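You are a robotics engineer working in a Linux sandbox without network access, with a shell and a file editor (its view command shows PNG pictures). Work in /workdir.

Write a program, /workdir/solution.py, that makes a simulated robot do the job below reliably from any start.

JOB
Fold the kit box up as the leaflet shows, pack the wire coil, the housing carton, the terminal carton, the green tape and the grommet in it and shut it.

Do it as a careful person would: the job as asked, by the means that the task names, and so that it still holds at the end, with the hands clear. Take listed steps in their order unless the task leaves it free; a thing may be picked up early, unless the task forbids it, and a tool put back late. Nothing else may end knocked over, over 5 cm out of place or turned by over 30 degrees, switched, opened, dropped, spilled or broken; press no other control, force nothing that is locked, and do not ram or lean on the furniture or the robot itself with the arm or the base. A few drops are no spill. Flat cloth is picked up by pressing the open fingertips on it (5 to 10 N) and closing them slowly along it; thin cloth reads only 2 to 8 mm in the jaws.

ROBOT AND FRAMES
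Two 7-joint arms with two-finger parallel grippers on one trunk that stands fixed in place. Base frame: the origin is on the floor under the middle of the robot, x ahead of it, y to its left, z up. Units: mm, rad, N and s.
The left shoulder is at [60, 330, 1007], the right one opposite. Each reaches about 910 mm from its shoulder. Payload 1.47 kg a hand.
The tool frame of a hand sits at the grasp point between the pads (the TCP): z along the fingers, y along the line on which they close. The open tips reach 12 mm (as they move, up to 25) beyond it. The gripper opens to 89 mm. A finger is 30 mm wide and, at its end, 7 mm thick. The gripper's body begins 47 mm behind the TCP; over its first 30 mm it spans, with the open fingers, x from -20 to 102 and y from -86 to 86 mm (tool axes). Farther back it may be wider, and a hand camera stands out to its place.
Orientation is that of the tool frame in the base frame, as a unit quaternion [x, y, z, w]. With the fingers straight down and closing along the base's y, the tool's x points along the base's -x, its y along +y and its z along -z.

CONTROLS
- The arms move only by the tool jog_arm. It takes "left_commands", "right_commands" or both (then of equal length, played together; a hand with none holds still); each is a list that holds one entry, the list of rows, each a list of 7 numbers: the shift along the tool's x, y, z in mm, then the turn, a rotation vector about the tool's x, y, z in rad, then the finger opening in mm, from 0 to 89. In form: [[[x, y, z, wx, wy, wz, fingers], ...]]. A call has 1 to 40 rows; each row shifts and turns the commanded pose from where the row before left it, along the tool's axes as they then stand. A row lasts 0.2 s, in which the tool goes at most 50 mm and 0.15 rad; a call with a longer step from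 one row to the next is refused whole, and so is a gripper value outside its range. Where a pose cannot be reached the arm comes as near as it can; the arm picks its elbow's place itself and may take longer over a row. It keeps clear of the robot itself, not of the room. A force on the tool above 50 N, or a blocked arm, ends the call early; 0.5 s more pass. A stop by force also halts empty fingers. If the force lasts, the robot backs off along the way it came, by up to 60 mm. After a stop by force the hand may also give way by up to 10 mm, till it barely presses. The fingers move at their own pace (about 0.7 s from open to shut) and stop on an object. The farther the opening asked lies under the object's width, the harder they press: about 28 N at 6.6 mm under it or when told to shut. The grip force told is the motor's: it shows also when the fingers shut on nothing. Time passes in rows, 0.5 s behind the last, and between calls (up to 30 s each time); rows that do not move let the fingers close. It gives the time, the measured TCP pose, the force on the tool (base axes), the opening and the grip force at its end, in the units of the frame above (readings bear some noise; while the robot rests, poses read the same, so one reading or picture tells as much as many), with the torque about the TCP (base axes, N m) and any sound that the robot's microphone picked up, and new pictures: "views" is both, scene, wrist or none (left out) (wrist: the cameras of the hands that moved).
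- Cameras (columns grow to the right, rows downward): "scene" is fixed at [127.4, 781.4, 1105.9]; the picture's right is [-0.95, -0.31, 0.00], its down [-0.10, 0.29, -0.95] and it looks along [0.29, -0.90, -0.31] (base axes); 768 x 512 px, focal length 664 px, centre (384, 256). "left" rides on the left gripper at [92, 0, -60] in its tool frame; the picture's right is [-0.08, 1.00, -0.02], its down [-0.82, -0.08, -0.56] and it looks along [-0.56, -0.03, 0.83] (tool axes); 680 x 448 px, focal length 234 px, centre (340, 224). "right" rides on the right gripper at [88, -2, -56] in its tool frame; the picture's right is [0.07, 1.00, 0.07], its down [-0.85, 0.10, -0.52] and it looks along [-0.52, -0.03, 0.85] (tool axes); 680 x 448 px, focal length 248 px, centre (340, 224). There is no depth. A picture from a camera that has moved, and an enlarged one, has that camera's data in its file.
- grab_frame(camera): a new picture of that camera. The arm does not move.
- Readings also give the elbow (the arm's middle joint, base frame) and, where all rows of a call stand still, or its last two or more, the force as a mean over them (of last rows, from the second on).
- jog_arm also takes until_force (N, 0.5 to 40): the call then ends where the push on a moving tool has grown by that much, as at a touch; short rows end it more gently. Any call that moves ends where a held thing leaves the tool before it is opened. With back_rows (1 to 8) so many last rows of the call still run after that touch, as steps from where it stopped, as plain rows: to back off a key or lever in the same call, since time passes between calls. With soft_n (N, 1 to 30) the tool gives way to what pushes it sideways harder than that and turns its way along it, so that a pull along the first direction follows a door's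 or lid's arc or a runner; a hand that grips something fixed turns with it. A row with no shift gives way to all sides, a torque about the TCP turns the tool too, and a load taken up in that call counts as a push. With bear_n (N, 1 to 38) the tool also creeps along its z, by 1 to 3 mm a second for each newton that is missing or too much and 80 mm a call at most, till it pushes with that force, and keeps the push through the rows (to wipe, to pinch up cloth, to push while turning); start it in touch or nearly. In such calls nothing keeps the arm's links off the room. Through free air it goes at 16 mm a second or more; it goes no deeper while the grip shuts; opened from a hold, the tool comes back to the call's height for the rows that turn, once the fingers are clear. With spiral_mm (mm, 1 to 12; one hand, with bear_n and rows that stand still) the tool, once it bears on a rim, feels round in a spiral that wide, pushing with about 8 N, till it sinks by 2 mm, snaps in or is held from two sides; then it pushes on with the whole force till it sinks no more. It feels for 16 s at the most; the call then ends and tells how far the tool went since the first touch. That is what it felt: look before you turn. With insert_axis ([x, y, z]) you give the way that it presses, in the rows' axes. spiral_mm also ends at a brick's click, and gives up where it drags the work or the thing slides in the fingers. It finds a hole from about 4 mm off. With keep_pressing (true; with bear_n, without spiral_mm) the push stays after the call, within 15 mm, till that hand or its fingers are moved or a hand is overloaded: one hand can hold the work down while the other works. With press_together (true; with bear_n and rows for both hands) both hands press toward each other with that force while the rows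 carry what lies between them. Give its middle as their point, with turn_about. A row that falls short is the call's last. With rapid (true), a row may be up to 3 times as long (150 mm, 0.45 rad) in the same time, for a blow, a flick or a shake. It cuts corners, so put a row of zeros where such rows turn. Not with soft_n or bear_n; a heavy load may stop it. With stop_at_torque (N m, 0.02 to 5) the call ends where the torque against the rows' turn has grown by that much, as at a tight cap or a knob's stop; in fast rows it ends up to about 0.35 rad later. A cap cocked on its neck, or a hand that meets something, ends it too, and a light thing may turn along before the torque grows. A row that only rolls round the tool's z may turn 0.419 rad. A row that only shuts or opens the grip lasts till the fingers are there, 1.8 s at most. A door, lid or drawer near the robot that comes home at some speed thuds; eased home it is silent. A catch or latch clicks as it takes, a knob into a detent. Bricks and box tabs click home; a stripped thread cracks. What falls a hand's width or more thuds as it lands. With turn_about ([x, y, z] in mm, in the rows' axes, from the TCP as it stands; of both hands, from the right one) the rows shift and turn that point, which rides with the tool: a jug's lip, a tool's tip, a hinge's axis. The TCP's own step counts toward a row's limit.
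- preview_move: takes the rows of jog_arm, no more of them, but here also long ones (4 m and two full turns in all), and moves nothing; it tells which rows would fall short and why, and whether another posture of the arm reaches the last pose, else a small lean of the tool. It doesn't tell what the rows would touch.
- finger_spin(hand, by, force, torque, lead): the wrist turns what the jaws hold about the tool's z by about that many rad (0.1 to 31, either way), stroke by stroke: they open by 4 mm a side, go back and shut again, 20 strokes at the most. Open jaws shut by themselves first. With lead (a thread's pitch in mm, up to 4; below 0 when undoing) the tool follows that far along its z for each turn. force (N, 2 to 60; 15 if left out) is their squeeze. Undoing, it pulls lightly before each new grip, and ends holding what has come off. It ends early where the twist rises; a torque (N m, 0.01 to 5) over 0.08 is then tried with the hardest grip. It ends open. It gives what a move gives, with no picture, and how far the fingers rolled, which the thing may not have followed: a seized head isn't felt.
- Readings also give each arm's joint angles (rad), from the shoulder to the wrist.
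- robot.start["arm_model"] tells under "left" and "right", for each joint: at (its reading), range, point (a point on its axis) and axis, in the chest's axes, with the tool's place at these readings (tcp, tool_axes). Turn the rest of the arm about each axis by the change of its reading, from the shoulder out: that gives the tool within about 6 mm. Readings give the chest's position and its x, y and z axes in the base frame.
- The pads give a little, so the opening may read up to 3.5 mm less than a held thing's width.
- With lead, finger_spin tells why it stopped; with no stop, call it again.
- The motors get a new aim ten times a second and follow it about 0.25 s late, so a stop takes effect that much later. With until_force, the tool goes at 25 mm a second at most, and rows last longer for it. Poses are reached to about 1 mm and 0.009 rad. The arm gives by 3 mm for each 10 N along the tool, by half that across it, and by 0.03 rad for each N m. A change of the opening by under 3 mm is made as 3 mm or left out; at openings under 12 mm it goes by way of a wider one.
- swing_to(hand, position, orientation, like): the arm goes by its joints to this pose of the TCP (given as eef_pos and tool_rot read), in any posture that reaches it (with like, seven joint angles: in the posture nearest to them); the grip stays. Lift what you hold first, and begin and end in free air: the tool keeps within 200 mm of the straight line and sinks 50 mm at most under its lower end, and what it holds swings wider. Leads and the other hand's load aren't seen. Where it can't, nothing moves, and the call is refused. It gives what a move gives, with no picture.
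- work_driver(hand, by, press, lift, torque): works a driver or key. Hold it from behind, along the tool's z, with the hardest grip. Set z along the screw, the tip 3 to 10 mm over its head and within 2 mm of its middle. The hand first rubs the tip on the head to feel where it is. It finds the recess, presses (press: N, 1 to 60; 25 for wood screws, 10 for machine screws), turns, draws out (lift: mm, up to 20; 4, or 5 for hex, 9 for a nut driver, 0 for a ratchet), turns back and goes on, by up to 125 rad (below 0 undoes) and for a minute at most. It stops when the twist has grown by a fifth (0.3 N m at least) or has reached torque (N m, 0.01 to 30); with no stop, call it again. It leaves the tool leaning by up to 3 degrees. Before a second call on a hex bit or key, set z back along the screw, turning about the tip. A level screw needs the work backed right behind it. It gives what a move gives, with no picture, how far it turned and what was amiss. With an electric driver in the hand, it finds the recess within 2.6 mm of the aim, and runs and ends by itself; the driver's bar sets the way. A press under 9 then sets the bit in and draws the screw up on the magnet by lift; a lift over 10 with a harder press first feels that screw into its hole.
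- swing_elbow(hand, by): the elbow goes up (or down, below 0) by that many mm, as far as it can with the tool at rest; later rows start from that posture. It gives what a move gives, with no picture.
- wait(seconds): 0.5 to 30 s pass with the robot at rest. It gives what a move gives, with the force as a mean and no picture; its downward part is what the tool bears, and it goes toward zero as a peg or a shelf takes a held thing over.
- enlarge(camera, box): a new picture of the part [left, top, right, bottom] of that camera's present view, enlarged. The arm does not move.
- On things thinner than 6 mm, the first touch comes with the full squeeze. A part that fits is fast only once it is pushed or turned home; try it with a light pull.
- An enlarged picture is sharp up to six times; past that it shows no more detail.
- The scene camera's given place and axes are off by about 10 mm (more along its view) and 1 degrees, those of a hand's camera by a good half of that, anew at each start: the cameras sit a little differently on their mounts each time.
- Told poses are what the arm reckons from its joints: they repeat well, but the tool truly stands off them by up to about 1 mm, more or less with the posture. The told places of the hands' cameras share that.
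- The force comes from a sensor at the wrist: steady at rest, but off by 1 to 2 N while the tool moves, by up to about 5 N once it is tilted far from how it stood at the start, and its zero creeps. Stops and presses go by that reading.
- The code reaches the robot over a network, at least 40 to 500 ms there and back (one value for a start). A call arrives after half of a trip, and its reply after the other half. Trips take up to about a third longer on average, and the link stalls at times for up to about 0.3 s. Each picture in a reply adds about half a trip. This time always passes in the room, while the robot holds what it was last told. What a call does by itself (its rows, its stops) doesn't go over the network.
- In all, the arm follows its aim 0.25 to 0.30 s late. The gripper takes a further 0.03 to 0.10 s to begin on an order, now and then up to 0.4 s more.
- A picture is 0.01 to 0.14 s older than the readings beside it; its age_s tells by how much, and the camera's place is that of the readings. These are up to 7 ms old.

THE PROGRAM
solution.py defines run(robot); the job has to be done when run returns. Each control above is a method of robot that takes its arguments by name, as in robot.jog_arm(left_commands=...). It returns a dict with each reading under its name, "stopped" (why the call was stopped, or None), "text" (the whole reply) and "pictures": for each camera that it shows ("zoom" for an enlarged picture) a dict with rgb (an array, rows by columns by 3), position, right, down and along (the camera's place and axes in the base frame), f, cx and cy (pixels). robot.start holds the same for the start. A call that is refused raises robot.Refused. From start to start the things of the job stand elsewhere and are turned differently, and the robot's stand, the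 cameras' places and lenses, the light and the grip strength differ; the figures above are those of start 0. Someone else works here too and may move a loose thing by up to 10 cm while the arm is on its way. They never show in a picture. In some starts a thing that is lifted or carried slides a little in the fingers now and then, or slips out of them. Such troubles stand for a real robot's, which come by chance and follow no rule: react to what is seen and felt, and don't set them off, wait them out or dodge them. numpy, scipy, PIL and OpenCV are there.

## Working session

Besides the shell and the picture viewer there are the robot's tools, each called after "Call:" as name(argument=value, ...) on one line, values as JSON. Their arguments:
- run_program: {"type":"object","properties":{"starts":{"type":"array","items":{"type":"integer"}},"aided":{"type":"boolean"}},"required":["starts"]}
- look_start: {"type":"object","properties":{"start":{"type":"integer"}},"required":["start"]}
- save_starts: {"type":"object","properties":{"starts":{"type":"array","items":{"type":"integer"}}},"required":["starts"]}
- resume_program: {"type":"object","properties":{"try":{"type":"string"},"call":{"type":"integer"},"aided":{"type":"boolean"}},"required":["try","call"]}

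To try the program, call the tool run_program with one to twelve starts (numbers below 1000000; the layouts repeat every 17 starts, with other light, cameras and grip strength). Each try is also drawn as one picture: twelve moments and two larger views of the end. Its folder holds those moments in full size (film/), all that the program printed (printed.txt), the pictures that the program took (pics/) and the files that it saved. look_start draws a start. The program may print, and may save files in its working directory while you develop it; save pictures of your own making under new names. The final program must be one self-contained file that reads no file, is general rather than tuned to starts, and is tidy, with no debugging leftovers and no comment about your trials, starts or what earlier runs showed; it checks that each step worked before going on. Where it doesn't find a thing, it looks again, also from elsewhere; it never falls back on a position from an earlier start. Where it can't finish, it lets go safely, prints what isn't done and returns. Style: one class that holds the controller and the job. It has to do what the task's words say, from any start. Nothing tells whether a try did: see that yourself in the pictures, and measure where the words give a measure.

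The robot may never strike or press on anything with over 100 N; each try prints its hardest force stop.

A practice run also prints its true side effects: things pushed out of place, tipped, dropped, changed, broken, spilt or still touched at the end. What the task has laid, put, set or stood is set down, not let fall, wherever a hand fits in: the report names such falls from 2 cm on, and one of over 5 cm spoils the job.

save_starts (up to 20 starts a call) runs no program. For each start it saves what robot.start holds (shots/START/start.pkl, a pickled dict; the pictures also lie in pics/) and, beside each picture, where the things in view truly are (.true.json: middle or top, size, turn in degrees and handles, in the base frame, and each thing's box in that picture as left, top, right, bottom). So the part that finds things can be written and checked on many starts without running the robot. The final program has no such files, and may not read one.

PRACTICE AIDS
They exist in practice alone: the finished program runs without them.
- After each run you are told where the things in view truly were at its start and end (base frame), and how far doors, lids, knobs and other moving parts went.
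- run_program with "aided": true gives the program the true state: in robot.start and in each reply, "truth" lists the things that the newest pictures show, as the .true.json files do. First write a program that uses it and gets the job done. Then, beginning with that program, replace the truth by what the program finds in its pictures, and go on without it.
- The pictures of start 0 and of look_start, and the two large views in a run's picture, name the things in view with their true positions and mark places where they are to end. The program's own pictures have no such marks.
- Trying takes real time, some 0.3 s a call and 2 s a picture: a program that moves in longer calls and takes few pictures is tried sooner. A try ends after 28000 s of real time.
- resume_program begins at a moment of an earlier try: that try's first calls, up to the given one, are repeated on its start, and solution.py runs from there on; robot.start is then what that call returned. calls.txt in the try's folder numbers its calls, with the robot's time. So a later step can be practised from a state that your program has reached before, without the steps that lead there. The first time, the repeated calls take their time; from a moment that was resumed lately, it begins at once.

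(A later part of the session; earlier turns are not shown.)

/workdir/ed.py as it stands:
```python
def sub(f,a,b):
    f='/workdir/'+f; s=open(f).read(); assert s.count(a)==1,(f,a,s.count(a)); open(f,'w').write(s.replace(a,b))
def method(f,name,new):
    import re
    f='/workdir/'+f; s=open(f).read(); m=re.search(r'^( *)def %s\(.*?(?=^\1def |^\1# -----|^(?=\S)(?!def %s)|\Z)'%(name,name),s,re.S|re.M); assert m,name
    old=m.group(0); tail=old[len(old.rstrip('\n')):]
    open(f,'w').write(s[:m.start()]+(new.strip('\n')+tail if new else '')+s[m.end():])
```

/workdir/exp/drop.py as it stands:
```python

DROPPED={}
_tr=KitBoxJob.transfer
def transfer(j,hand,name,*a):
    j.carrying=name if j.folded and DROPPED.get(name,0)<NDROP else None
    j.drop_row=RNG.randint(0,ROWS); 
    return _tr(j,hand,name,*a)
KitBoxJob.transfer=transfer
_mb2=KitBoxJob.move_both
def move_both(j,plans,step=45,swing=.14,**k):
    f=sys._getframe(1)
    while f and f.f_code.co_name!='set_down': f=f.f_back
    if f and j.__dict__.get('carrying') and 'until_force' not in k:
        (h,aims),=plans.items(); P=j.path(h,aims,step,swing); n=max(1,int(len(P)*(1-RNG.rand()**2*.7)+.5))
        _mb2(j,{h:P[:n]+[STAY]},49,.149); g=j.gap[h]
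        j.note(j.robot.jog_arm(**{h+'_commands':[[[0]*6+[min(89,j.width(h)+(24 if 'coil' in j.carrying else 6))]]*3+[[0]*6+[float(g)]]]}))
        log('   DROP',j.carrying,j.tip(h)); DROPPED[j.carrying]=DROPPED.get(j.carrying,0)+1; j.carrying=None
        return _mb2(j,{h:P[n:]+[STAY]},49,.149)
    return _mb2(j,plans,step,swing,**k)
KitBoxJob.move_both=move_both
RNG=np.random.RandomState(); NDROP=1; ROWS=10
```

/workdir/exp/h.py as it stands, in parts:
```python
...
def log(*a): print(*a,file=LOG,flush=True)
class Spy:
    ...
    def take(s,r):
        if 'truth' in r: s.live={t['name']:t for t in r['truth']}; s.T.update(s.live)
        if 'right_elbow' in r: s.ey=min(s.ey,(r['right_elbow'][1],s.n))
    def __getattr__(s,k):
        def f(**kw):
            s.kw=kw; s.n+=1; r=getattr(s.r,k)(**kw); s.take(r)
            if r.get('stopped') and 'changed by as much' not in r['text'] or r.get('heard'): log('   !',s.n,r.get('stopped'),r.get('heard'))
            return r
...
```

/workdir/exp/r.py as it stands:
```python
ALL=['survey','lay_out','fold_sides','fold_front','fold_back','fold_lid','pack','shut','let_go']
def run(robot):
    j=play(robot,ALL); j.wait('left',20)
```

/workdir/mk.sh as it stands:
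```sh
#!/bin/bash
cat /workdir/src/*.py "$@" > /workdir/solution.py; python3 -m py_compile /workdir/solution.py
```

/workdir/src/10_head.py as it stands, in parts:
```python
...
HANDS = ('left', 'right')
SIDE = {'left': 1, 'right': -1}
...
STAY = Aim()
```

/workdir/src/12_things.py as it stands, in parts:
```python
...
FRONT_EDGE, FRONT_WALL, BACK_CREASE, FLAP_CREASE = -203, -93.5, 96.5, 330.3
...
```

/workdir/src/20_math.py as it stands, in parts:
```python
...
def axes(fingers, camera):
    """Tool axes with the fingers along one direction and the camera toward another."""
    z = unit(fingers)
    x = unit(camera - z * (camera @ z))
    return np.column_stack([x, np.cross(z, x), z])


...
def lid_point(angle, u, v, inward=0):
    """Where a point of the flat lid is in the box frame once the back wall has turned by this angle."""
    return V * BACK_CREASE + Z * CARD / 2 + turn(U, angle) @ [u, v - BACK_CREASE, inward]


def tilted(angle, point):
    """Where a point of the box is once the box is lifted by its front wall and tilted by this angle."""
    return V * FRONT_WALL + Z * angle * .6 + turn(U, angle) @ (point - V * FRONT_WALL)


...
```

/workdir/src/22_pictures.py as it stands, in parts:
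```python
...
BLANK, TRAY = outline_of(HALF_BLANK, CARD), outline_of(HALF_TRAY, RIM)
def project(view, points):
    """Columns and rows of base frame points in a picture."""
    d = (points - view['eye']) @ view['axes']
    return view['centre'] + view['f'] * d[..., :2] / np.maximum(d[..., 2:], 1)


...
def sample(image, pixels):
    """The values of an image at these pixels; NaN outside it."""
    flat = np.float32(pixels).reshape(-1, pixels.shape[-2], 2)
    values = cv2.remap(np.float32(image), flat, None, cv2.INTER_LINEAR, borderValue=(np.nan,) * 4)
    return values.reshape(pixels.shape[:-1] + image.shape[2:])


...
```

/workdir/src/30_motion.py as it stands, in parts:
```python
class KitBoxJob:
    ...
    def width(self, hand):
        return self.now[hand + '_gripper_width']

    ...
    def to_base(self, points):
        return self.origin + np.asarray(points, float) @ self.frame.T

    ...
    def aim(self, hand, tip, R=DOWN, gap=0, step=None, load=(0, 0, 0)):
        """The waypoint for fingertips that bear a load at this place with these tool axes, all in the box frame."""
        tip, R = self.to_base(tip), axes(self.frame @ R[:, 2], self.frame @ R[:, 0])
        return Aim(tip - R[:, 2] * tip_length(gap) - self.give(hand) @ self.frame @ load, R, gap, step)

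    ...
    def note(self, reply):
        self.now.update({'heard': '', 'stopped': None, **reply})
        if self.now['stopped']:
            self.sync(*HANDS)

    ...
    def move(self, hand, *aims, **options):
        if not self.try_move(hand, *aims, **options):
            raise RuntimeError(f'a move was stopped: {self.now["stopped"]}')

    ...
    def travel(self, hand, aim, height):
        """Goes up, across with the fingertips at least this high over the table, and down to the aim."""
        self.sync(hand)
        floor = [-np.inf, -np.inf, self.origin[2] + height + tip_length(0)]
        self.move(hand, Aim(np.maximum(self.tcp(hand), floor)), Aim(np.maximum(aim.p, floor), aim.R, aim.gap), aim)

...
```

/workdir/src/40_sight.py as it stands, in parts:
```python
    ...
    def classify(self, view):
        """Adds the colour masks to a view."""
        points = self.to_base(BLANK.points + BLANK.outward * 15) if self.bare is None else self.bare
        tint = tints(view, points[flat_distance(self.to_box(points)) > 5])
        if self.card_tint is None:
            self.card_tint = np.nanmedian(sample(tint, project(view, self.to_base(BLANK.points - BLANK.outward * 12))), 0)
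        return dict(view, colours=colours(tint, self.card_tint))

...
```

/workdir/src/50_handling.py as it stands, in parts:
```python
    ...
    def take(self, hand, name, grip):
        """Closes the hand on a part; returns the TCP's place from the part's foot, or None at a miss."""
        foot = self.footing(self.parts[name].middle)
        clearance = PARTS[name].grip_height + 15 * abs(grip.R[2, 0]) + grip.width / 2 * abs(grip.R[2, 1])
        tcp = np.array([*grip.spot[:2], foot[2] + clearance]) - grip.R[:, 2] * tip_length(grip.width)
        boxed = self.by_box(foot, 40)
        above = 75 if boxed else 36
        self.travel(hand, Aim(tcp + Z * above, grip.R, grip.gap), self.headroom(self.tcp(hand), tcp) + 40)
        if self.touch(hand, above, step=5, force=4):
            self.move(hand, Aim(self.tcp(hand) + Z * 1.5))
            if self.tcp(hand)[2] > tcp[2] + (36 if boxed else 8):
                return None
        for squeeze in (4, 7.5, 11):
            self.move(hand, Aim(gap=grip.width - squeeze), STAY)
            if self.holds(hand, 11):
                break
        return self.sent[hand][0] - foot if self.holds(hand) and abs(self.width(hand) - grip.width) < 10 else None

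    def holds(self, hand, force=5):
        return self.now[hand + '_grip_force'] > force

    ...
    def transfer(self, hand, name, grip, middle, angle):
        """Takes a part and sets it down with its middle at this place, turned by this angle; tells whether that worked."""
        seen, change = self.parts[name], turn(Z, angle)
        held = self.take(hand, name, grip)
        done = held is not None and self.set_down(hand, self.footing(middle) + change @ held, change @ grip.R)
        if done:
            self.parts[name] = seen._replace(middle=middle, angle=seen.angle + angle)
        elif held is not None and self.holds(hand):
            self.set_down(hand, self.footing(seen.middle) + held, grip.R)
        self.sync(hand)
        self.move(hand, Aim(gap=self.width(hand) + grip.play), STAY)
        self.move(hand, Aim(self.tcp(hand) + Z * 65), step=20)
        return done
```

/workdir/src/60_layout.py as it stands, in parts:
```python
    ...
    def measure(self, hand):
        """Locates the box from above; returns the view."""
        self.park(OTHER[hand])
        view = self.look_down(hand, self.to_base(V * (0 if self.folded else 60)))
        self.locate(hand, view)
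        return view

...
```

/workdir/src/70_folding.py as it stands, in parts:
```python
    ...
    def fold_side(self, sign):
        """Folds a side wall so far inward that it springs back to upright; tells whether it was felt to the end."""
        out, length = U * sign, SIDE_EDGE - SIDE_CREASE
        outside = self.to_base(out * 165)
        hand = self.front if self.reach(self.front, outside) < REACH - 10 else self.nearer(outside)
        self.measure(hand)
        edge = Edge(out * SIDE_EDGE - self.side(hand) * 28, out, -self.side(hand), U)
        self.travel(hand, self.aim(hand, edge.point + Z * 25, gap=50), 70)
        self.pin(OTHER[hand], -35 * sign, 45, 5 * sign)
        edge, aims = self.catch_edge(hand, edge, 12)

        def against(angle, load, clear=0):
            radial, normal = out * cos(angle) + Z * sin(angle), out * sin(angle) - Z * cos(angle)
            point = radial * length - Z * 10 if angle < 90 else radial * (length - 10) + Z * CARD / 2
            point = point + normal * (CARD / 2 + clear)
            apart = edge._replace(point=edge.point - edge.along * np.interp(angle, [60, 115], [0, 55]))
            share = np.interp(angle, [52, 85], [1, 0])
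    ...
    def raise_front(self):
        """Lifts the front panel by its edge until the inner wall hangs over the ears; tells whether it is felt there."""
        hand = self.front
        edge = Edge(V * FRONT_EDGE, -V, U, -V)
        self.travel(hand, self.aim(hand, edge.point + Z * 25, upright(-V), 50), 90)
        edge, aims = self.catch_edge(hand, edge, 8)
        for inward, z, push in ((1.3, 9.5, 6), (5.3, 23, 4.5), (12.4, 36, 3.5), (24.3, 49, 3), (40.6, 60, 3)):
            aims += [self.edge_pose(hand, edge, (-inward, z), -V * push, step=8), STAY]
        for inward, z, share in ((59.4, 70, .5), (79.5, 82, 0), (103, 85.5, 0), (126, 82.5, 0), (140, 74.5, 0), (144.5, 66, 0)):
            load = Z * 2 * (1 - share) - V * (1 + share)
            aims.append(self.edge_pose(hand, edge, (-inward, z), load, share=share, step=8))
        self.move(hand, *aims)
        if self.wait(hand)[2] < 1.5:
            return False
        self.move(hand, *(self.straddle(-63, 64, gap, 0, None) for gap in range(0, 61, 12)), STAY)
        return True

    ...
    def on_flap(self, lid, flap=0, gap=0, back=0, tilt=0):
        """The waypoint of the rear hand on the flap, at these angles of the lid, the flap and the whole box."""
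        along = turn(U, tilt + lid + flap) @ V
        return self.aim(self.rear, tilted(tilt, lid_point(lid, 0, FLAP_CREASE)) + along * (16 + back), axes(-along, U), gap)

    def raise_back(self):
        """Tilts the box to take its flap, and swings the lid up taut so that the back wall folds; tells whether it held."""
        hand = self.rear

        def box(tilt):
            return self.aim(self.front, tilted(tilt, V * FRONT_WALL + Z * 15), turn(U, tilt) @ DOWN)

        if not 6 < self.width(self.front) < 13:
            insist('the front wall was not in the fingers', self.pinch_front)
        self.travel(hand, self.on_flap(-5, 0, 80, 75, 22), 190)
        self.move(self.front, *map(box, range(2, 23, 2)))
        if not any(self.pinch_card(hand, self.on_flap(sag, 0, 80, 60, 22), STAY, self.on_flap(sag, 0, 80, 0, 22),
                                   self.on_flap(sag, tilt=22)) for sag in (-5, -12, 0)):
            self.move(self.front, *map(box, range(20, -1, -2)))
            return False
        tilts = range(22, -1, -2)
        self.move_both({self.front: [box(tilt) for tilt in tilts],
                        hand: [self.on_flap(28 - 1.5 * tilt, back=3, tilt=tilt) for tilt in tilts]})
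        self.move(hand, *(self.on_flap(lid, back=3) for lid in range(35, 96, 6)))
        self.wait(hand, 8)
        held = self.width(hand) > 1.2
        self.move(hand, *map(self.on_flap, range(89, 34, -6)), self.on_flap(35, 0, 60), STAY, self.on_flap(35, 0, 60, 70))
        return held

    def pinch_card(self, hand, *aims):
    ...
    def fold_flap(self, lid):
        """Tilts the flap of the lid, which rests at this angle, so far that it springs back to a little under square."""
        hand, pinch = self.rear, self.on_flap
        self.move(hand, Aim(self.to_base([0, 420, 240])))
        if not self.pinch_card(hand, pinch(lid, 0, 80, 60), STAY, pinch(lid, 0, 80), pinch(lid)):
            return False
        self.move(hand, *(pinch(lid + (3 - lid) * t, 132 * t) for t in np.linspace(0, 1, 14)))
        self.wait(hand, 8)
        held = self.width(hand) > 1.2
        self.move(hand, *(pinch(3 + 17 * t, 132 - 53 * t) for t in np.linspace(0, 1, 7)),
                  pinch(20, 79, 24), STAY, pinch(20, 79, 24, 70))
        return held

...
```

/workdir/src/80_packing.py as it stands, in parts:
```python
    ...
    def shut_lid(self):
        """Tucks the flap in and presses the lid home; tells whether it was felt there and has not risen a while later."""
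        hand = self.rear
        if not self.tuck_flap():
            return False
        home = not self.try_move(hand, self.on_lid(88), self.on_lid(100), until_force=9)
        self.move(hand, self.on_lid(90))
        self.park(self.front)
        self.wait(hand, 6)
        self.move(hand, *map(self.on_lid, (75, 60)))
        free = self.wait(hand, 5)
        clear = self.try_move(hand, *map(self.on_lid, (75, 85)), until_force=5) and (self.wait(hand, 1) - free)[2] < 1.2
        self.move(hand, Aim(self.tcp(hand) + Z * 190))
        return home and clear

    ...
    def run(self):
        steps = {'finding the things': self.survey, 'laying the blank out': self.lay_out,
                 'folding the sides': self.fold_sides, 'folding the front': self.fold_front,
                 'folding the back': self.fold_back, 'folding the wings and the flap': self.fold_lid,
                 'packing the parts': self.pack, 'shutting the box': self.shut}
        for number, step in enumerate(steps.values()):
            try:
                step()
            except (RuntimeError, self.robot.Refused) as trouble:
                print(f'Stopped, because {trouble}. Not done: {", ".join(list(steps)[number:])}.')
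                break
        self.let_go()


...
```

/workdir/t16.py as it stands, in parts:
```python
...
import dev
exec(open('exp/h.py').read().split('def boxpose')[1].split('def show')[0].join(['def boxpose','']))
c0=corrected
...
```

View /workdir/v/m.png

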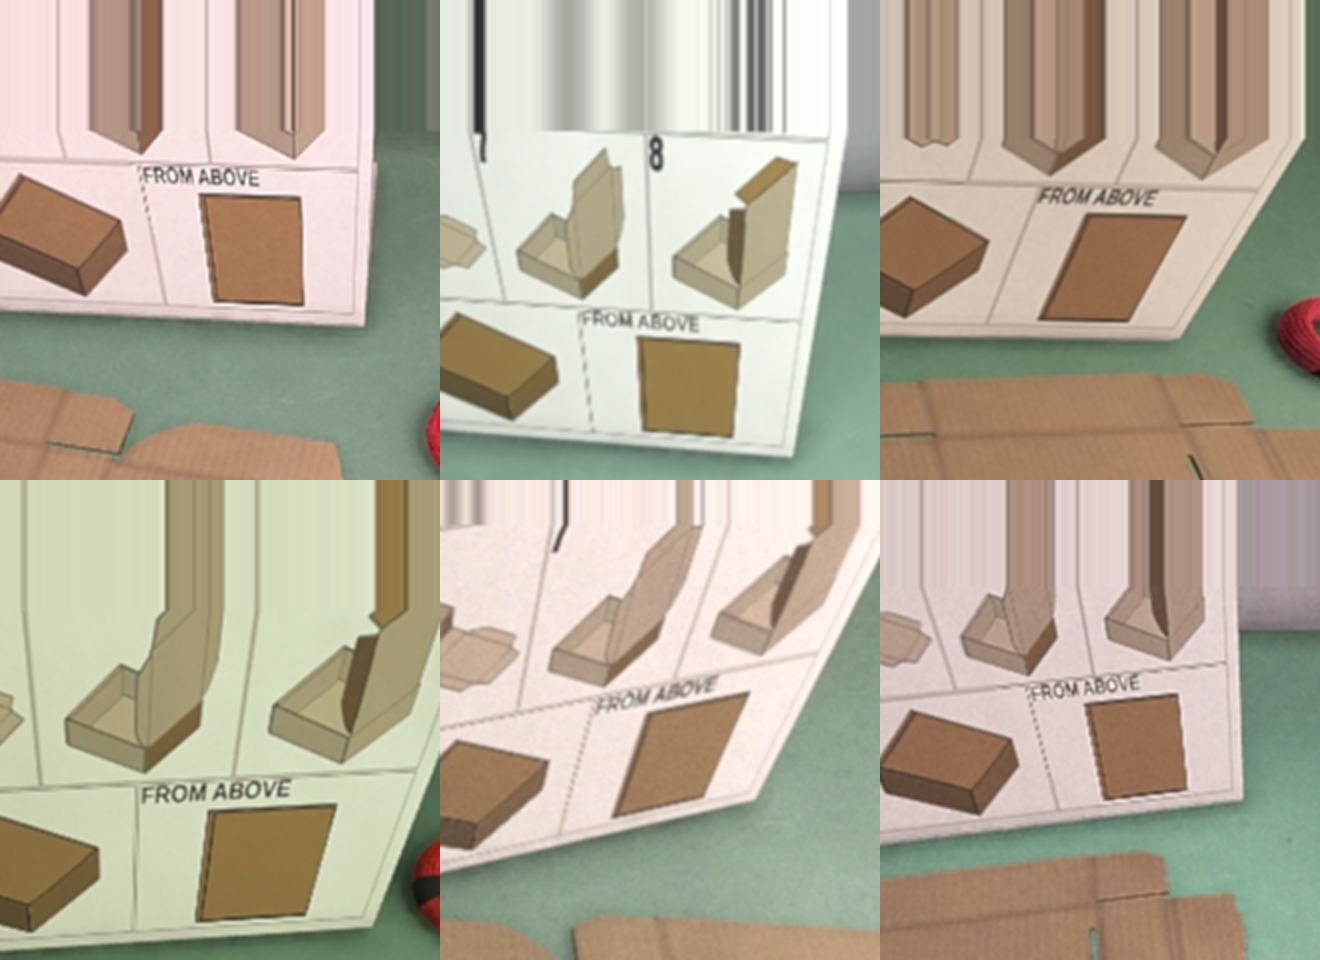

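```bash
cd /workdir && rm exp/drop.py && ./mk.sh && awk 'length>120{print FILENAME": "FNR": "length}' src/*.py; python3 -m pyflakes solution.py 2>&1 | head; python3 - <<'E'
import re,ast
s=open('/workdir/solution.py').read(); t=ast.parse(s)
names=[n.name for n in ast.walk(t) if isinstance(n,ast.FunctionDef)]+[x.id for n in t.body if isinstance(n,ast.Assign) for tg in n.targets for x in ast.walk(tg) if isinstance(x,ast.Name)]
print([n for n in set(names) if len(re.findall(r'\b%s\b'%n,s))<2])
print([a for a in set(re.findall(r'self\.(\w+)',s)) if len(re.findall(r'\b%s\b'%a,s))<2], s.count("heard"))
E
```

```text
src/40_sight.py: 69: 122
src/50_handling.py: 116: 123
src/70_folding.py: 121: 121
src/70_folding.py: 128: 128
src/70_folding.py: 163: 123
src/70_folding.py: 169: 124
src/70_folding.py: 172: 124
src/70_folding.py: 192: 122
src/70_folding.py: 225: 121
src/80_packing.py: 80: 122
python3.13: No module named pyflakes
['__init__', 'torque']
[] 1
```

```bash
cd /workdir && python3 - <<'E'
from ed import *
method('src/30_motion.py','torque','')
sub('src/30_motion.py',"self.now.update({'heard': '', 'stopped': None, **reply})","self.now.update({'stopped': None, **reply})")
sub('src/40_sight.py',"""            self.card_tint = np.nanmedian(sample(tint, project(view, self.to_base(BLANK.points - BLANK.outward * 12))), 0)
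""","""            on_card = self.to_base(BLANK.points - BLANK.outward * 12)
            self.card_tint = np.nanmedian(sample(tint, project(view, on_card)), 0)
""")
sub('src/50_handling.py','"""Takes a part and sets it down with its middle at this place, turned by this angle; tells whether that worked."""','"""Takes a part and sets its middle down at this place, turned by this angle; tells whether that worked."""')
sub('src/50_handling.py',"for squeeze in (4, 7.5, 11):","for squeeze in (4, 7.5, 11, 14.5):")
sub('src/50_handling.py',"        return self.sent[hand][0] - foot if self.holds(hand) and abs(self.width(hand) - grip.width) < 10 else None",
"        taken = self.holds(hand) and .6 * grip.width < self.width(hand) < grip.width + 10\n        return self.sent[hand][0] - foot if taken else None")
f='src/70_folding.py'
sub(f,'"""Lifts the front panel by its edge until the inner wall hangs over the ears; tells whether it is felt there."""','"""Lifts the front panel by its edge until the inner wall hangs over the ears; tells whether it is felt."""')
sub(f,"""        for inward, z, share in ((59.4, 70, .5), (79.5, 82, 0), (103, 85.5, 0), (126, 82.5, 0), (140, 74.5, 0), (144.5, 66, 0)):
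""","""        for inward, z, share in ((59.4, 70, .5), (79.5, 82, 0), (103, 85.5, 0), (126, 82.5, 0), (140, 74.5, 0),
                                 (144.5, 66, 0)):
""")
sub(f,"""        hand = self.front
        self.measure(hand)
        self.travel(hand, self.aim(hand, [0, FRONT_WALL, 62], gap=36), 75)
        self.move(hand, STAY, self.aim(hand, [0, FRONT_WALL, 15], gap=36), self.aim(hand, [0, FRONT_WALL, 15]), STAY, STAY)
""","""        hand, wall = self.front, V * FRONT_WALL + Z * 15
        self.measure(hand)
        self.travel(hand, self.aim(hand, wall + Z * 47, gap=36), 75)
        self.move(hand, STAY, self.aim(hand, wall, gap=36), self.aim(hand, wall), STAY, STAY)
""")
sub(f,"""        return self.aim(self.rear, tilted(tilt, lid_point(lid, 0, FLAP_CREASE)) + along * (16 + back), axes(-along, U), gap)
""","""        tip = tilted(tilt, lid_point(lid, 0, FLAP_CREASE)) + along * (16 + back)
        return self.aim(self.rear, tip, axes(-along, U), gap)
""")
sub(f,'"""Tilts the box to take its flap, and swings the lid up taut so that the back wall folds; tells whether it held."""','"""Tilts the box to take its flap and swings the lid up taut to fold the back wall; tells whether it held."""')
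sub(f,"""        self.move(hand, *map(self.on_flap, range(89, 34, -6)), self.on_flap(35, 0, 60), STAY, self.on_flap(35, 0, 60, 70))
""","""        self.move(hand, *map(self.on_flap, range(89, 34, -6)),
                  self.on_flap(35, 0, 60), STAY, self.on_flap(35, 0, 60, 70))
""")
sub(f,'"""Tilts the flap of the lid, which rests at this angle, so far that it springs back to a little under square."""','"""Tilts the flap of the lid, which rests at this angle, so far that it springs back to just under square."""')
f='src/80_packing.py'
sub(f,'"""Tucks the flap in and presses the lid home; tells whether it was felt there and has not risen a while later."""','"""Tucks the flap in and presses the lid home; tells whether it was felt there and does not rise again."""')
sub(f,"except (RuntimeError, self.robot.Refused) as trouble:","except Exception as trouble:")
sub('exp/h.py',"        if 'right_elbow' in r: s.ey=min(s.ey,(r['right_elbow'][1],s.n))\n","""        if 'right_elbow' in r:
            s.ey=min(s.ey,(r['right_elbow'][1],s.n))
            for h in HANDS:
                if SIDE[h]*r[h+'_elbow'][1]>450 and s.n>3: log('   elbow',s.n,h,r[h+'_elbow'],np.array(r[h+'_joint angles']),r[h+'_eef_pos'])
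""")
E
./mk.sh exp/h.py exp/r.py; awk 'length>120{print FILENAME": "FNR": "length}' src/*.py; sed -n 28,45p src/30_motion.py
```

```text
    def tool(self, hand):
        return Rotation.from_quat(self.now[hand + '_tool_rot']).as_matrix()

    def width(self, hand):
        return self.now[hand + '_gripper_width']

    def force(self, hand):
        return np.array(self.now[hand + '_ft_force'], float)

    def joints(self, hand):
        return np.array(self.now[hand + '_joint angles'], float)

    def shoulder(self, hand):
        return self.arm[hand]['point'][0]

    def side(self, hand):
        """The direction along v, in the box frame, toward this hand's own side."""
        return V if hand == self.rear else -V
```

Call:
run_program(starts=[73,75,76,77,78,79,81,82,90,91,96,98], aided=true)

```text
start 73: the program ran to its end; ended at 708 s after 284 calls; force stops 0; side effects: none; picture: runs/071_start73/film.png
truly, at the start (base frame, mm): kit box middle [552.0, -131.0, 741.0], turned 1.0 degrees; wire coil middle [787.0, -381.0, 749.0]; kit box inside top [552.0, -130.0, 743.0], turned 1.0 degrees; housing carton middle [712.0, 313.0, 755.0], turned -57.0 degrees; terminal carton middle [438.0, -343.0, 753.0], turned 130.0 degrees; green tape middle [542.0, -540.0, 750.0], turned 53.0 degrees; grommet middle [448.0, 308.0, 752.0], turned 115.0 degrees; kit box inner wall middle [555.0, -311.0, 741.0], turned to 0.0 degrees (shut 90.0, open 0.0); kit box wall top middle [554.0, -282.0, 741.0], turned to -0.0 degrees (shut 90.0, open 0.0); kit box front wall middle [554.0, -254.0, 741.0], turned to -0.0 degrees (shut 90.0, open 0.0); kit box left front ear middle [437.0, -256.0, 741.0], turned to -0.0 degrees (shut 90.0, open 0.0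); kit box left lid wing middle [440.0, 109.0, 741.0], turned to 0.0 degrees (shut 90.0, open 0.0); kit box right front ear middle [671.0, -252.0, 741.0], turned to -0.0 degrees (shut 90.0, open 0.0); kit box lid middle [548.0, 108.0, 741.0], turned to 0.0 degrees (shut 90.0, open 0.0); kit box left side middle [435.0, -133.0, 741.0], turned to 0.0 degrees (shut 90.0, open 0.0); kit box left back ear middle [433.0, -12.0, 741.0], turned to 0.0 degrees (shut 90.0, open 0.0)
truly, at the end (base frame, mm): kit box middle [494.0, -123.0, 741.0], turned 7.0 degrees; kit box inside top [494.0, -121.0, 743.0], turned 7.0 degrees; grommet middle [465.0, -61.0, 755.0], turned -4.0 degrees; kit box wall top middle [505.0, -215.0, 793.0], turned to 88.8 degrees (shut 90.0, open 0.0); kit box front wall middle [505.0, -219.0, 767.0], turned to 89.4 degrees (shut 90.0, open 0.0); kit box lid flap middle [504.0, -208.0, 765.0], turned to 87.5 degrees (shut 90.0, open 0.0); kit box lid middle [493.0, -117.0, 789.0], turned to 92.6 degrees (shut 90.0, open 0.0); kit box left side middle [403.0, -133.0, 767.0], turned to 90.2 degrees (shut 90.0, open 0.0); kit box left lid wing middle [407.0, -130.0, 769.0], turned to 88.2 degrees (shut 90.0, open 0.0); kit box right lid wing middle [581.0, -110.0, 769.0], turned to 88.1 degrees (shut 90.0, open 0.0); kit box right side middle [585.0, -112.0, 767.0], turned to 90.4 degrees (shut 90.0, open 0.0)
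truly, parts that move: kit box inner wall turns from 90 (shut) to 0 (open) degrees: 0 at the start, 0 to 109 on the way, 90.4 at the end; kit box wall top turns from 90 (shut) to 0 (open) degrees: -0 at the start, -0 to 91.7 on the way, 88.8 at the end; kit box front wall turns from 90 (shut) to 0 (open) degrees: -0 at the start, -0 to 90.5 on the way, 89.4 at the end; kit box left front ear turns from 90 (shut) to 0 (open) degrees: -0 at the start, -40.9 to 152.7 on the way, 89.6 at the end; kit box left lid wing turns from 90 (shut) to 0 (open) degrees: 0 at the start, 0 to 148 on the way, 88.2 at the end; kit box right front ear turns from 90 (shut) to 0 (open) degrees: -0 at the start, -45.7 to 152 on the way, 89.6 at the end; kit box lid turns from 90 (shut) to 0 (open) degrees: 0 at the start, -1.7 to 92.6 on the way, 92.6 at the end; kit box left side turns from 90 (shut) to 0 (open) degrees: 0 at the start, 0 to 149.7 on the way, 90.2 at the end
survey:33 lay_out:59 fold_sides:91 fold_front:129 fold_back:153 fold_lid:173 pack:257 shut:280 let_go:283 elbow -490@0

start 75: the program ran to its end; ended at 767 s after 315 calls; force stops 0; side effects: none; picture: runs/071_start75/film.png
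truly, at the start (base frame, mm): kit box middle [580.0, -76.0, 734.0], turned 3.0 degrees; wire coil middle [751.0, -288.0, 741.0]; kit box inside top [580.0, -75.0, 736.0], turned 3.0 degrees; housing carton middle [676.0, 358.0, 748.0], turned -13.0 degrees; terminal carton middle [443.0, -284.0, 746.0], turned 124.0 degrees; green tape middle [461.0, -438.0, 743.0], turned -103.0 degrees; grommet middle [830.0, 240.0, 747.0], turned -85.0 degrees; kit box left front ear middle [470.0, -206.0, 734.0], turned to -0.0 degrees (shut 90.0, open 0.0); kit box wall top middle [589.0, -227.0, 734.0], turned to -0.0 degrees (shut 90.0, open 0.0); kit box inner wall middle [590.0, -256.0, 734.0], turned to 0.0 degrees (shut 90.0, open 0.0); kit box front wall middle [587.0, -198.0, 734.0], turned to -0.0 degrees (shut 90.0, open 0.0); kit box left side middle [463.0, -83.0, 734.0], turned to 0.0 degrees (shut 90.0, open 0.0); kit box right front ear middle [704.0, -192.0, 734.0], turned to -0.0 degrees (shut 90.0, open 0.0); kit box left back ear middle [456.0, 38.0, 734.0], turned to 0.0 degrees (shut 90.0, open 0.0); kit box left lid wing middle [459.0, 160.0, 734.0], turned to 0.0 degrees (shut 90.0, open 0.0); kit box right side middle [697.0, -69.0, 734.0], turned to 0.0 degrees (shut 90.0, open 0.0)
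truly, at the end (base frame, mm): kit box middle [528.0, -74.0, 734.0], turned -6.0 degrees; kit box inside top [528.0, -72.0, 736.0], turned -6.0 degrees; housing carton middle [575.0, -30.0, 751.0], turned -96.0 degrees; grommet middle [511.0, -8.0, 750.0], turned 179.0 degrees; kit box wall top middle [518.0, -167.0, 785.0], turned to 89.8 degrees (shut 90.0, open 0.0); kit box front wall middle [517.0, -170.0, 760.0], turned to 89.4 degrees (shut 90.0, open 0.0); kit box inner wall middle [518.0, -163.0, 760.0], turned to 89.4 degrees (shut 90.0, open 0.0); kit box lid flap middle [519.0, -160.0, 758.0], turned to 88.5 degrees (shut 90.0, open 0.0); kit box lid middle [528.0, -69.0, 782.0], turned to 91.7 degrees (shut 90.0, open 0.0); kit box left lid wing middle [441.0, -63.0, 762.0], turned to 88.0 degrees (shut 90.0, open 0.0); kit box left side middle [436.0, -64.0, 760.0], turned to 89.4 degrees (shut 90.0, open 0.0); kit box right lid wing middle [615.0, -81.0, 762.0], turned to 88.7 degrees (shut 90.0, open 0.0); kit box right side middle [619.0, -84.0, 760.0], turned to 90.2 degrees (shut 90.0, open 0.0)
truly, parts that move: kit box left front ear turns from 90 (shut) to 0 (open) degrees: -0 at the start, -27.9 to 152.8 on the way, 89.6 at the end; kit box wall top turns from 90 (shut) to 0 (open) degrees: -0 at the start, -0 to 97.3 on the way, 89.8 at the end; kit box inner wall turns from 90 (shut) to 0 (open) degrees: 0 at the start, 0 to 109.1 on the way, 89.4 at the end; kit box front wall turns from 90 (shut) to 0 (open) degrees: -0 at the start, -0 to 90.4 on the way, 89.4 at the end; kit box left side turns from 90 (shut) to 0 (open) degrees: 0 at the start, 0 to 146.6 on the way, 89.4 at the end; kit box right front ear turns from 90 (shut) to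 0 (open) degrees: -0 at the start, -48.5 to 151 on the way, 89.6 at the end; kit box left back ear turns from 90 (shut) to 0 (open) degrees: 0 at the start, -27.9 to 153.7 on the way, 89.8 at the end; kit box left lid wing turns from 90 (shut) to 0 (open) degrees: 0 at the start, -0.3 to 147.6 on the way, 88 at the end
survey:33 lay_out:59 fold_sides:92 fold_front:131 fold_back:155 fold_lid:175 pack:288 shut:311 let_go:314 elbow -443@0

start 76: the program ran to its end; ended at 871 s after 324 calls; force stops 0; side effects: none; picture: runs/071_start76/film.png
truly, at the start (base frame, mm): kit box middle [621.0, 25.0, 740.0], turned 50.0 degrees; wire coil middle [732.0, -230.0, 748.0]; kit box inside top [619.0, 26.0, 742.0], turned 50.0 degrees; housing carton middle [656.0, 462.0, 753.0], turned -53.0 degrees; terminal carton middle [494.0, 496.0, 752.0], turned 165.0 degrees; green tape middle [592.0, -418.0, 748.0], turned -101.0 degrees; grommet middle [584.0, -265.0, 753.0], turned -11.0 degrees; kit box right lid wing middle [505.0, 263.0, 740.0], turned to 0.0 degrees (shut 90.0, open 0.0); kit box lid middle [438.0, 180.0, 740.0], turned to -0.0 degrees (shut 90.0, open 0.0); kit box lid flap middle [353.0, 252.0, 740.0], turned to 0.0 degrees (shut 90.0, open 0.0); kit box right back ear middle [604.0, 193.0, 740.0], turned to 0.0 degrees (shut 90.0, open 0.0); kit box back wall middle [528.0, 104.0, 740.0], turned to -0.0 degrees (shut 90.0, open 0.0); kit box left lid wing middle [366.0, 100.0, 740.0], turned to 0.0 degrees (shut 90.0, open 0.0); kit box left side middle [545.0, -65.0, 740.0], turned to 0.0 degrees (shut 90.0, open 0.0); kit box left back ear middle [452.0, 14.0, 740.0], turned to 0.0 degrees (shut 90.0, open 0.0); kit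 box left front ear middle [638.0, -144.0, 740.0], turned to -0.0 degrees (shut 90.0, open 0.0)
truly, at the end (base frame, mm): kit box middle [542.0, 84.0, 740.0], turned 8.0 degrees; wire coil middle [585.0, 54.0, 751.0]; kit box inside top [542.0, 85.0, 742.0], turned 8.0 degrees; housing carton middle [580.0, 137.0, 756.0], turned 98.0 degrees; terminal carton middle [505.0, 30.0, 755.0], turned -172.0 degrees; green tape middle [505.0, 90.0, 751.0], turned -17.0 degrees; grommet middle [512.0, 143.0, 756.0], turned 84.0 degrees; kit box back wall middle [529.0, 180.0, 766.0], turned to 89.5 degrees (shut 90.0, open 0.0); kit box left back ear middle [467.0, 168.0, 766.0], turned to 89.6 degrees (shut 90.0, open 0.0); kit box right back ear middle [592.0, 185.0, 766.0], turned to 89.6 degrees (shut 90.0, open 0.0); kit box lid middle [542.0, 89.0, 788.0], turned to 92.6 degrees (shut 90.0, open 0.0); kit box left lid wing middle [455.0, 75.0, 768.0], turned to 88.1 degrees (shut 90.0, open 0.0); kit box left side middle [451.0, 71.0, 766.0], turned to 89.5 degrees (shut 90.0, open 0.0); kit box right lid wing middle [629.0, 98.0, 768.0], turned to 88.0 degrees (shut 90.0, open 0.0); kit box right side middle [633.0, 96.0, 766.0], turned to 89.6 degrees (shut 90.0, open 0.0); spray bottle middle [862.0, 398.0, 874.0], turned -99.0 degrees
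truly, parts that move: kit box right lid wing turns from 90 (shut) to 0 (open) degrees: 0 at the start, 0 to 147.4 on the way, 88 at the end; kit box lid turns from 90 (shut) to 0 (open) degrees: -0 at the start, -2 to 92.6 on the way, 92.6 at the end; kit box lid flap turns from 90 (shut) to 0 (open) degrees: 0 at the start, -31.5 to 132.1 on the way, 87.5 at the end; kit box right back ear turns from 90 (shut) to 0 (open) degrees: 0 at the start, -34.9 to 154.3 on the way, 89.6 at the end; kit box back wall turns from 90 (shut) to 0 (open) degrees: -0 at the start, -0 to 89.5 on the way, 89.5 at the end; kit box left lid wing turns from 90 (shut) to 0 (open) degrees: 0 at the start, 0 to 148 on the way, 88.1 at the end; kit box left side turns from 90 (shut) to 0 (open) degrees: 0 at the start, 0 to 147 on the way, 89.5 at the end; kit box left back ear turns from 90 (shut) to 0 (open) degrees: 0 at the start, -28.8 to 154 on the way, 89.6 at the end
survey:33 lay_out:70 fold_sides:103 fold_front:153 fold_back:177 fold_lid:197 pack:296 shut:320 let_go:323 elbow -389@1

start 77: the program ran to its end; ended at 717 s after 309 calls; force stops 0; side effects: none; picture: runs/071_start77/film.png
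truly, at the start (base frame, mm): kit box middle [565.0, -165.0, 732.0], turned 10.0 degrees; wire coil middle [582.0, -501.0, 739.0]; kit box inside top [565.0, -164.0, 733.0], turned 10.0 degrees; housing carton middle [472.0, 242.0, 746.0], turned -150.0 degrees; terminal carton middle [449.0, -457.0, 744.0], turned 106.0 degrees; green tape middle [357.0, 155.0, 740.0], turned -84.0 degrees; grommet middle [392.0, -245.0, 744.0], turned 4.0 degrees; kit box left lid wing middle [418.0, 56.0, 732.0], turned to 0.0 degrees (shut 90.0, open 0.0); kit box left back ear middle [429.0, -65.0, 732.0], turned to 0.0 degrees (shut 90.0, open 0.0); kit box lid middle [524.0, 71.0, 732.0], turned to 0.0 degrees (shut 90.0, open 0.0); kit box back wall middle [544.0, -45.0, 732.0], turned to -0.0 degrees (shut 90.0, open 0.0); kit box left front ear middle [471.0, -306.0, 732.0], turned to -0.0 degrees (shut 90.0, open 0.0); kit box lid flap middle [505.0, 181.0, 732.0], turned to 0.0 degrees (shut 90.0, open 0.0); kit box left side middle [450.0, -185.0, 732.0], turned to 0.0 degrees (shut 90.0, open 0.0); kit box right lid wing middle [629.0, 92.0, 732.0], turned to 0.0 degrees (shut 90.0, open 0.0); kit box right back ear middle [659.0, -25.0, 732.0], turned to 0.0 degrees (shut 90.0, open 0.0)
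truly, at the end (base frame, mm): kit box middle [497.0, -132.0, 732.0], turned 0.0 degrees; kit box inside top [497.0, -130.0, 733.0], turned 0.0 degrees; green tape middle [458.0, -121.0, 743.0], turned 150.0 degrees; kit box wall top middle [497.0, -225.0, 783.0], turned to 92.2 degrees (shut 90.0, open 0.0); kit box front wall middle [497.0, -229.0, 758.0], turned to 89.4 degrees (shut 90.0, open 0.0); kit box inner wall middle [497.0, -222.0, 758.0], turned to 87.0 degrees (shut 90.0, open 0.0); kit box lid flap middle [497.0, -218.0, 755.0], turned to 86.9 degrees (shut 90.0, open 0.0); kit box lid middle [497.0, -126.0, 780.0], turned to 93.1 degrees (shut 90.0, open 0.0); kit box left lid wing middle [409.0, -129.0, 760.0], turned to 88.1 degrees (shut 90.0, open 0.0); kit box left side middle [406.0, -132.0, 758.0], turned to 89.9 degrees (shut 90.0, open 0.0); kit box right lid wing middle [585.0, -129.0, 760.0], turned to 88.1 degrees (shut 90.0, open 0.0); kit box right side middle [589.0, -132.0, 758.0], turned to 89.9 degrees (shut 90.0, open 0.0)
truly, parts that move: kit box left lid wing turns from 90 (shut) to 0 (open) degrees: 0 at the start, 0 to 148.2 on the way, 88.1 at the end; kit box left back ear turns from 90 (shut) to 0 (open) degrees: 0 at the start, -35.2 to 154.5 on the way, 89.5 at the end; kit box lid turns from 90 (shut) to 0 (open) degrees: 0 at the start, -1.6 to 93.1 on the way, 93.1 at the end; kit box back wall turns from 90 (shut) to 0 (open) degrees: -0 at the start, -0 to 88.9 on the way, 88.9 at the end; kit box left front ear turns from 90 (shut) to 0 (open) degrees: -0 at the start, -35.3 to 152.3 on the way, 89.6 at the end; kit box lid flap turns from 90 (shut) to 0 (open) degrees: 0 at the start, -30.8 to 132.2 on the way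, 86.9 at the end; kit box left side turns from 90 (shut) to 0 (open) degrees: 0 at the start, 0 to 148.5 on the way, 89.9 at the end; kit box right lid wing turns from 90 (shut) to 0 (open) degrees: 0 at the start, -0.2 to 148.1 on the way, 88.1 at the end
survey:32 lay_out:83 fold_sides:117 fold_front:156 fold_back:180 fold_lid:200 pack:282 shut:305 let_go:308 elbow -533@0

start 78: the program ran to its end; ended at 837 s after 329 calls; force stops 0; side effects: none; picture: runs/071_start78/film.png
truly, at the start (base frame, mm): kit box middle [640.0, -122.0, 733.0], turned 0.0 degrees; wire coil middle [808.0, -368.0, 740.0]; kit box inside top [640.0, -121.0, 735.0], turned 0.0 degrees; housing carton middle [557.0, -382.0, 748.0], turned 53.0 degrees; terminal carton middle [754.0, 329.0, 745.0], turned 173.0 degrees; green tape middle [532.0, 347.0, 741.0], turned 8.0 degrees; grommet middle [662.0, -473.0, 746.0], turned -11.0 degrees; kit box left front ear middle [524.0, -246.0, 733.0], turned to -0.0 degrees (shut 90.0, open 0.0); kit box left back ear middle [522.0, -1.0, 733.0], turned to 0.0 degrees (shut 90.0, open 0.0); kit box left lid wing middle [532.0, 120.0, 733.0], turned to 0.0 degrees (shut 90.0, open 0.0); kit box left side middle [523.0, -123.0, 733.0], turned to 0.0 degrees (shut 90.0, open 0.0); kit box inner wall middle [641.0, -302.0, 733.0], turned to 0.0 degrees (shut 90.0, open 0.0); kit box wall top middle [641.0, -274.0, 733.0], turned to -0.0 degrees (shut 90.0, open 0.0); kit box front wall middle [641.0, -245.0, 733.0], turned to -0.0 degrees (shut 90.0, open 0.0); kit box back wall middle [639.0, 0.0, 733.0], turned to -0.0 degrees (shut 90.0, open 0.0); kit box lid middle [639.0, 117.0, 733.0], turned to 0.0 degrees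 (shut 90.0, open 0.0)
truly, at the end (base frame, mm): kit box middle [564.0, 139.0, 733.0], turned 6.0 degrees; wire coil middle [604.0, 106.0, 743.0]; kit box inside top [563.0, 141.0, 735.0], turned 6.0 degrees; housing carton middle [602.0, 188.0, 751.0], turned 95.0 degrees; terminal carton middle [525.0, 85.0, 748.0], turned -174.0 degrees; green tape middle [526.0, 144.0, 744.0], turned -94.0 degrees; grommet middle [536.0, 200.0, 749.0], turned 94.0 degrees; kit box left back ear middle [491.0, 225.0, 759.0], turned to 89.5 degrees (shut 90.0, open 0.0); kit box back wall middle [554.0, 236.0, 759.0], turned to 87.5 degrees (shut 90.0, open 0.0); kit box right back ear middle [617.0, 239.0, 759.0], turned to 89.5 degrees (shut 90.0, open 0.0); kit box lid middle [563.0, 146.0, 785.0], turned to 92.2 degrees (shut 90.0, open 0.0); kit box left lid wing middle [476.0, 134.0, 765.0], turned to 88.6 degrees (shut 90.0, open 0.0); kit box left side middle [473.0, 130.0, 759.0], turned to 90.1 degrees (shut 90.0, open 0.0); kit box right lid wing middle [650.0, 152.0, 765.0], turned to 88.2 degrees (shut 90.0, open 0.0); kit box right side middle [655.0, 149.0, 759.0], turned to 90.1 degrees (shut 90.0, open 0.0); kit box wall top middle [573.0, 46.0, 784.0], turned to 89.5 degrees (shut 90.0, open 0.0)
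truly, parts that move: kit box left front ear turns from 90 (shut) to 0 (open) degrees: -0 at the start, -37.2 to 152.6 on the way, 89.6 at the end; kit box left back ear turns from 90 (shut) to 0 (open) degrees: 0 at the start, -37.2 to 156 on the way, 89.5 at the end; kit box left lid wing turns from 90 (shut) to 0 (open) degrees: 0 at the start, 0 to 148.8 on the way, 88.6 at the end; kit box left side turns from 90 (shut) to 0 (open) degrees: 0 at the start, 0 to 148.8 on the way, 90.1 at the end; kit box inner wall turns from 90 (shut) to 0 (open) degrees: 0 at the start, 0 to 109.5 on the way, 89.7 at the end; kit box wall top turns from 90 (shut) to 0 (open) degrees: -0 at the start, -0 to 97.6 on the way, 89.5 at the end; kit box front wall turns from 90 (shut) to 0 (open) degrees: -0 at the start, -0 to 90.5 on the way, 89.4 at the end; kit box back wall turns from 90 (shut) to 0 (open) degrees: -0 at the start, -0 to 87.5 on the way, 87.5 at the end
survey:32 lay_out:82 fold_sides:115 fold_front:155 fold_back:179 fold_lid:199 pack:301 shut:325 let_go:328 elbow -543@0

start 79: the program ran to its end; ended at 716 s after 283 calls; force stops 0; side effects: none; picture: runs/071_start79/film.png
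truly, at the start (base frame, mm): kit box middle [457.0, -83.0, 739.0], turned -10.0 degrees; wire coil middle [693.0, -482.0, 745.0]; kit box inside top [458.0, -81.0, 740.0], turned -10.0 degrees; housing carton middle [404.0, -389.0, 751.0], turned -161.0 degrees; terminal carton middle [503.0, -369.0, 750.0], turned 25.0 degrees; green tape middle [423.0, 374.0, 747.0], turned -114.0 degrees; grommet middle [379.0, 298.0, 750.0], turned -173.0 degrees; kit box back wall middle [479.0, 37.0, 739.0], turned to -0.0 degrees (shut 90.0, open 0.0); kit box lid middle [500.0, 152.0, 739.0], turned to 0.0 degrees (shut 90.0, open 0.0); kit box inner wall middle [425.0, -260.0, 739.0], turned to 0.0 degrees (shut 90.0, open 0.0); kit box left lid wing middle [396.0, 175.0, 739.0], turned to 0.0 degrees (shut 90.0, open 0.0); kit box left back ear middle [364.0, 58.0, 739.0], turned to 0.0 degrees (shut 90.0, open 0.0); kit box wall top middle [430.0, -232.0, 739.0], turned to -0.0 degrees (shut 90.0, open 0.0); kit box front wall middle [435.0, -203.0, 739.0], turned to -0.0 degrees (shut 90.0, open 0.0); kit box right lid wing middle [606.0, 136.0, 739.0], turned to 0.0 degrees (shut 90.0, open 0.0); kit box right back ear middle [594.0, 16.0, 739.0], turned to 0.0 degrees (shut 90.0, open 0.0)
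truly, at the end (base frame, mm): kit box middle [425.0, -80.0, 739.0], turned -7.0 degrees; wire coil middle [455.0, -122.0, 748.0]; kit box inside top [425.0, -79.0, 740.0], turned -7.0 degrees; housing carton middle [474.0, -40.0, 754.0], turned -98.0 degrees; terminal carton middle [374.0, -122.0, 753.0], turned -8.0 degrees; green tape middle [389.0, -65.0, 750.0], turned 114.0 degrees; grommet middle [410.0, -15.0, 753.0], turned 88.0 degrees; spray bottle middle [399.0, -587.0, 872.0], turned -38.0 degrees; kit box wall top middle [413.0, -173.0, 790.0], turned to 91.1 degrees (shut 90.0, open 0.0); kit box front wall middle [413.0, -177.0, 765.0], turned to 89.4 degrees (shut 90.0, open 0.0); kit box lid flap middle [414.0, -165.0, 769.0], turned to 87.7 degrees (shut 90.0, open 0.0); kit box inner wall middle [414.0, -169.0, 765.0], turned to 88.0 degrees (shut 90.0, open 0.0); kit box left front ear middle [352.0, -165.0, 764.0], turned to 89.6 degrees (shut 90.0, open 0.0); kit box lid middle [426.0, -74.0, 790.0], turned to 92.1 degrees (shut 90.0, open 0.0); kit box right lid wing middle [512.0, -88.0, 770.0], turned to 88.3 degrees (shut 90.0, open 0.0); box leaflet middle [772.0, -196.0, 870.0], turned -91.0 degrees
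truly, parts that move: kit box back wall turns from 90 (shut) to 0 (open) degrees: -0 at the start, -0 to 88.1 on the way, 87.8 at the end; kit box lid turns from 90 (shut) to 0 (open) degrees: 0 at the start, -1.8 to 92.1 on the way, 92.1 at the end; kit box inner wall turns from 90 (shut) to 0 (open) degrees: 0 at the start, 0 to 108.8 on the way, 88 at the end; kit box left lid wing turns from 90 (shut) to 0 (open) degrees: 0 at the start, -0.2 to 147.8 on the way, 88.1 at the end; kit box left back ear turns from 90 (shut) to 0 (open) degrees: 0 at the start, -33.8 to 155.3 on the way, 89.5 at the end; kit box wall top turns from 90 (shut) to 0 (open) degrees: -0 at the start, -0 to 97.2 on the way, 91.1 at the end; kit box front wall turns from 90 (shut) to 0 (open) degrees: -0 at the start, -0 to 90.5 on the way, 89.4 at the end; kit box right lid wing turns from 90 (shut) to 0 (open) degrees: 0 at the start, 0 to 148.2 on the way, 88.3 at the end
survey:32 lay_out:58 fold_sides:91 fold_front:130 fold_back:154 fold_lid:174 pack:256 shut:279 let_go:282 elbow -540@0

start 81: the program ran to its end; ended at 710 s after 288 calls; force stops 0; side effects: none; picture: runs/071_start81/film.png
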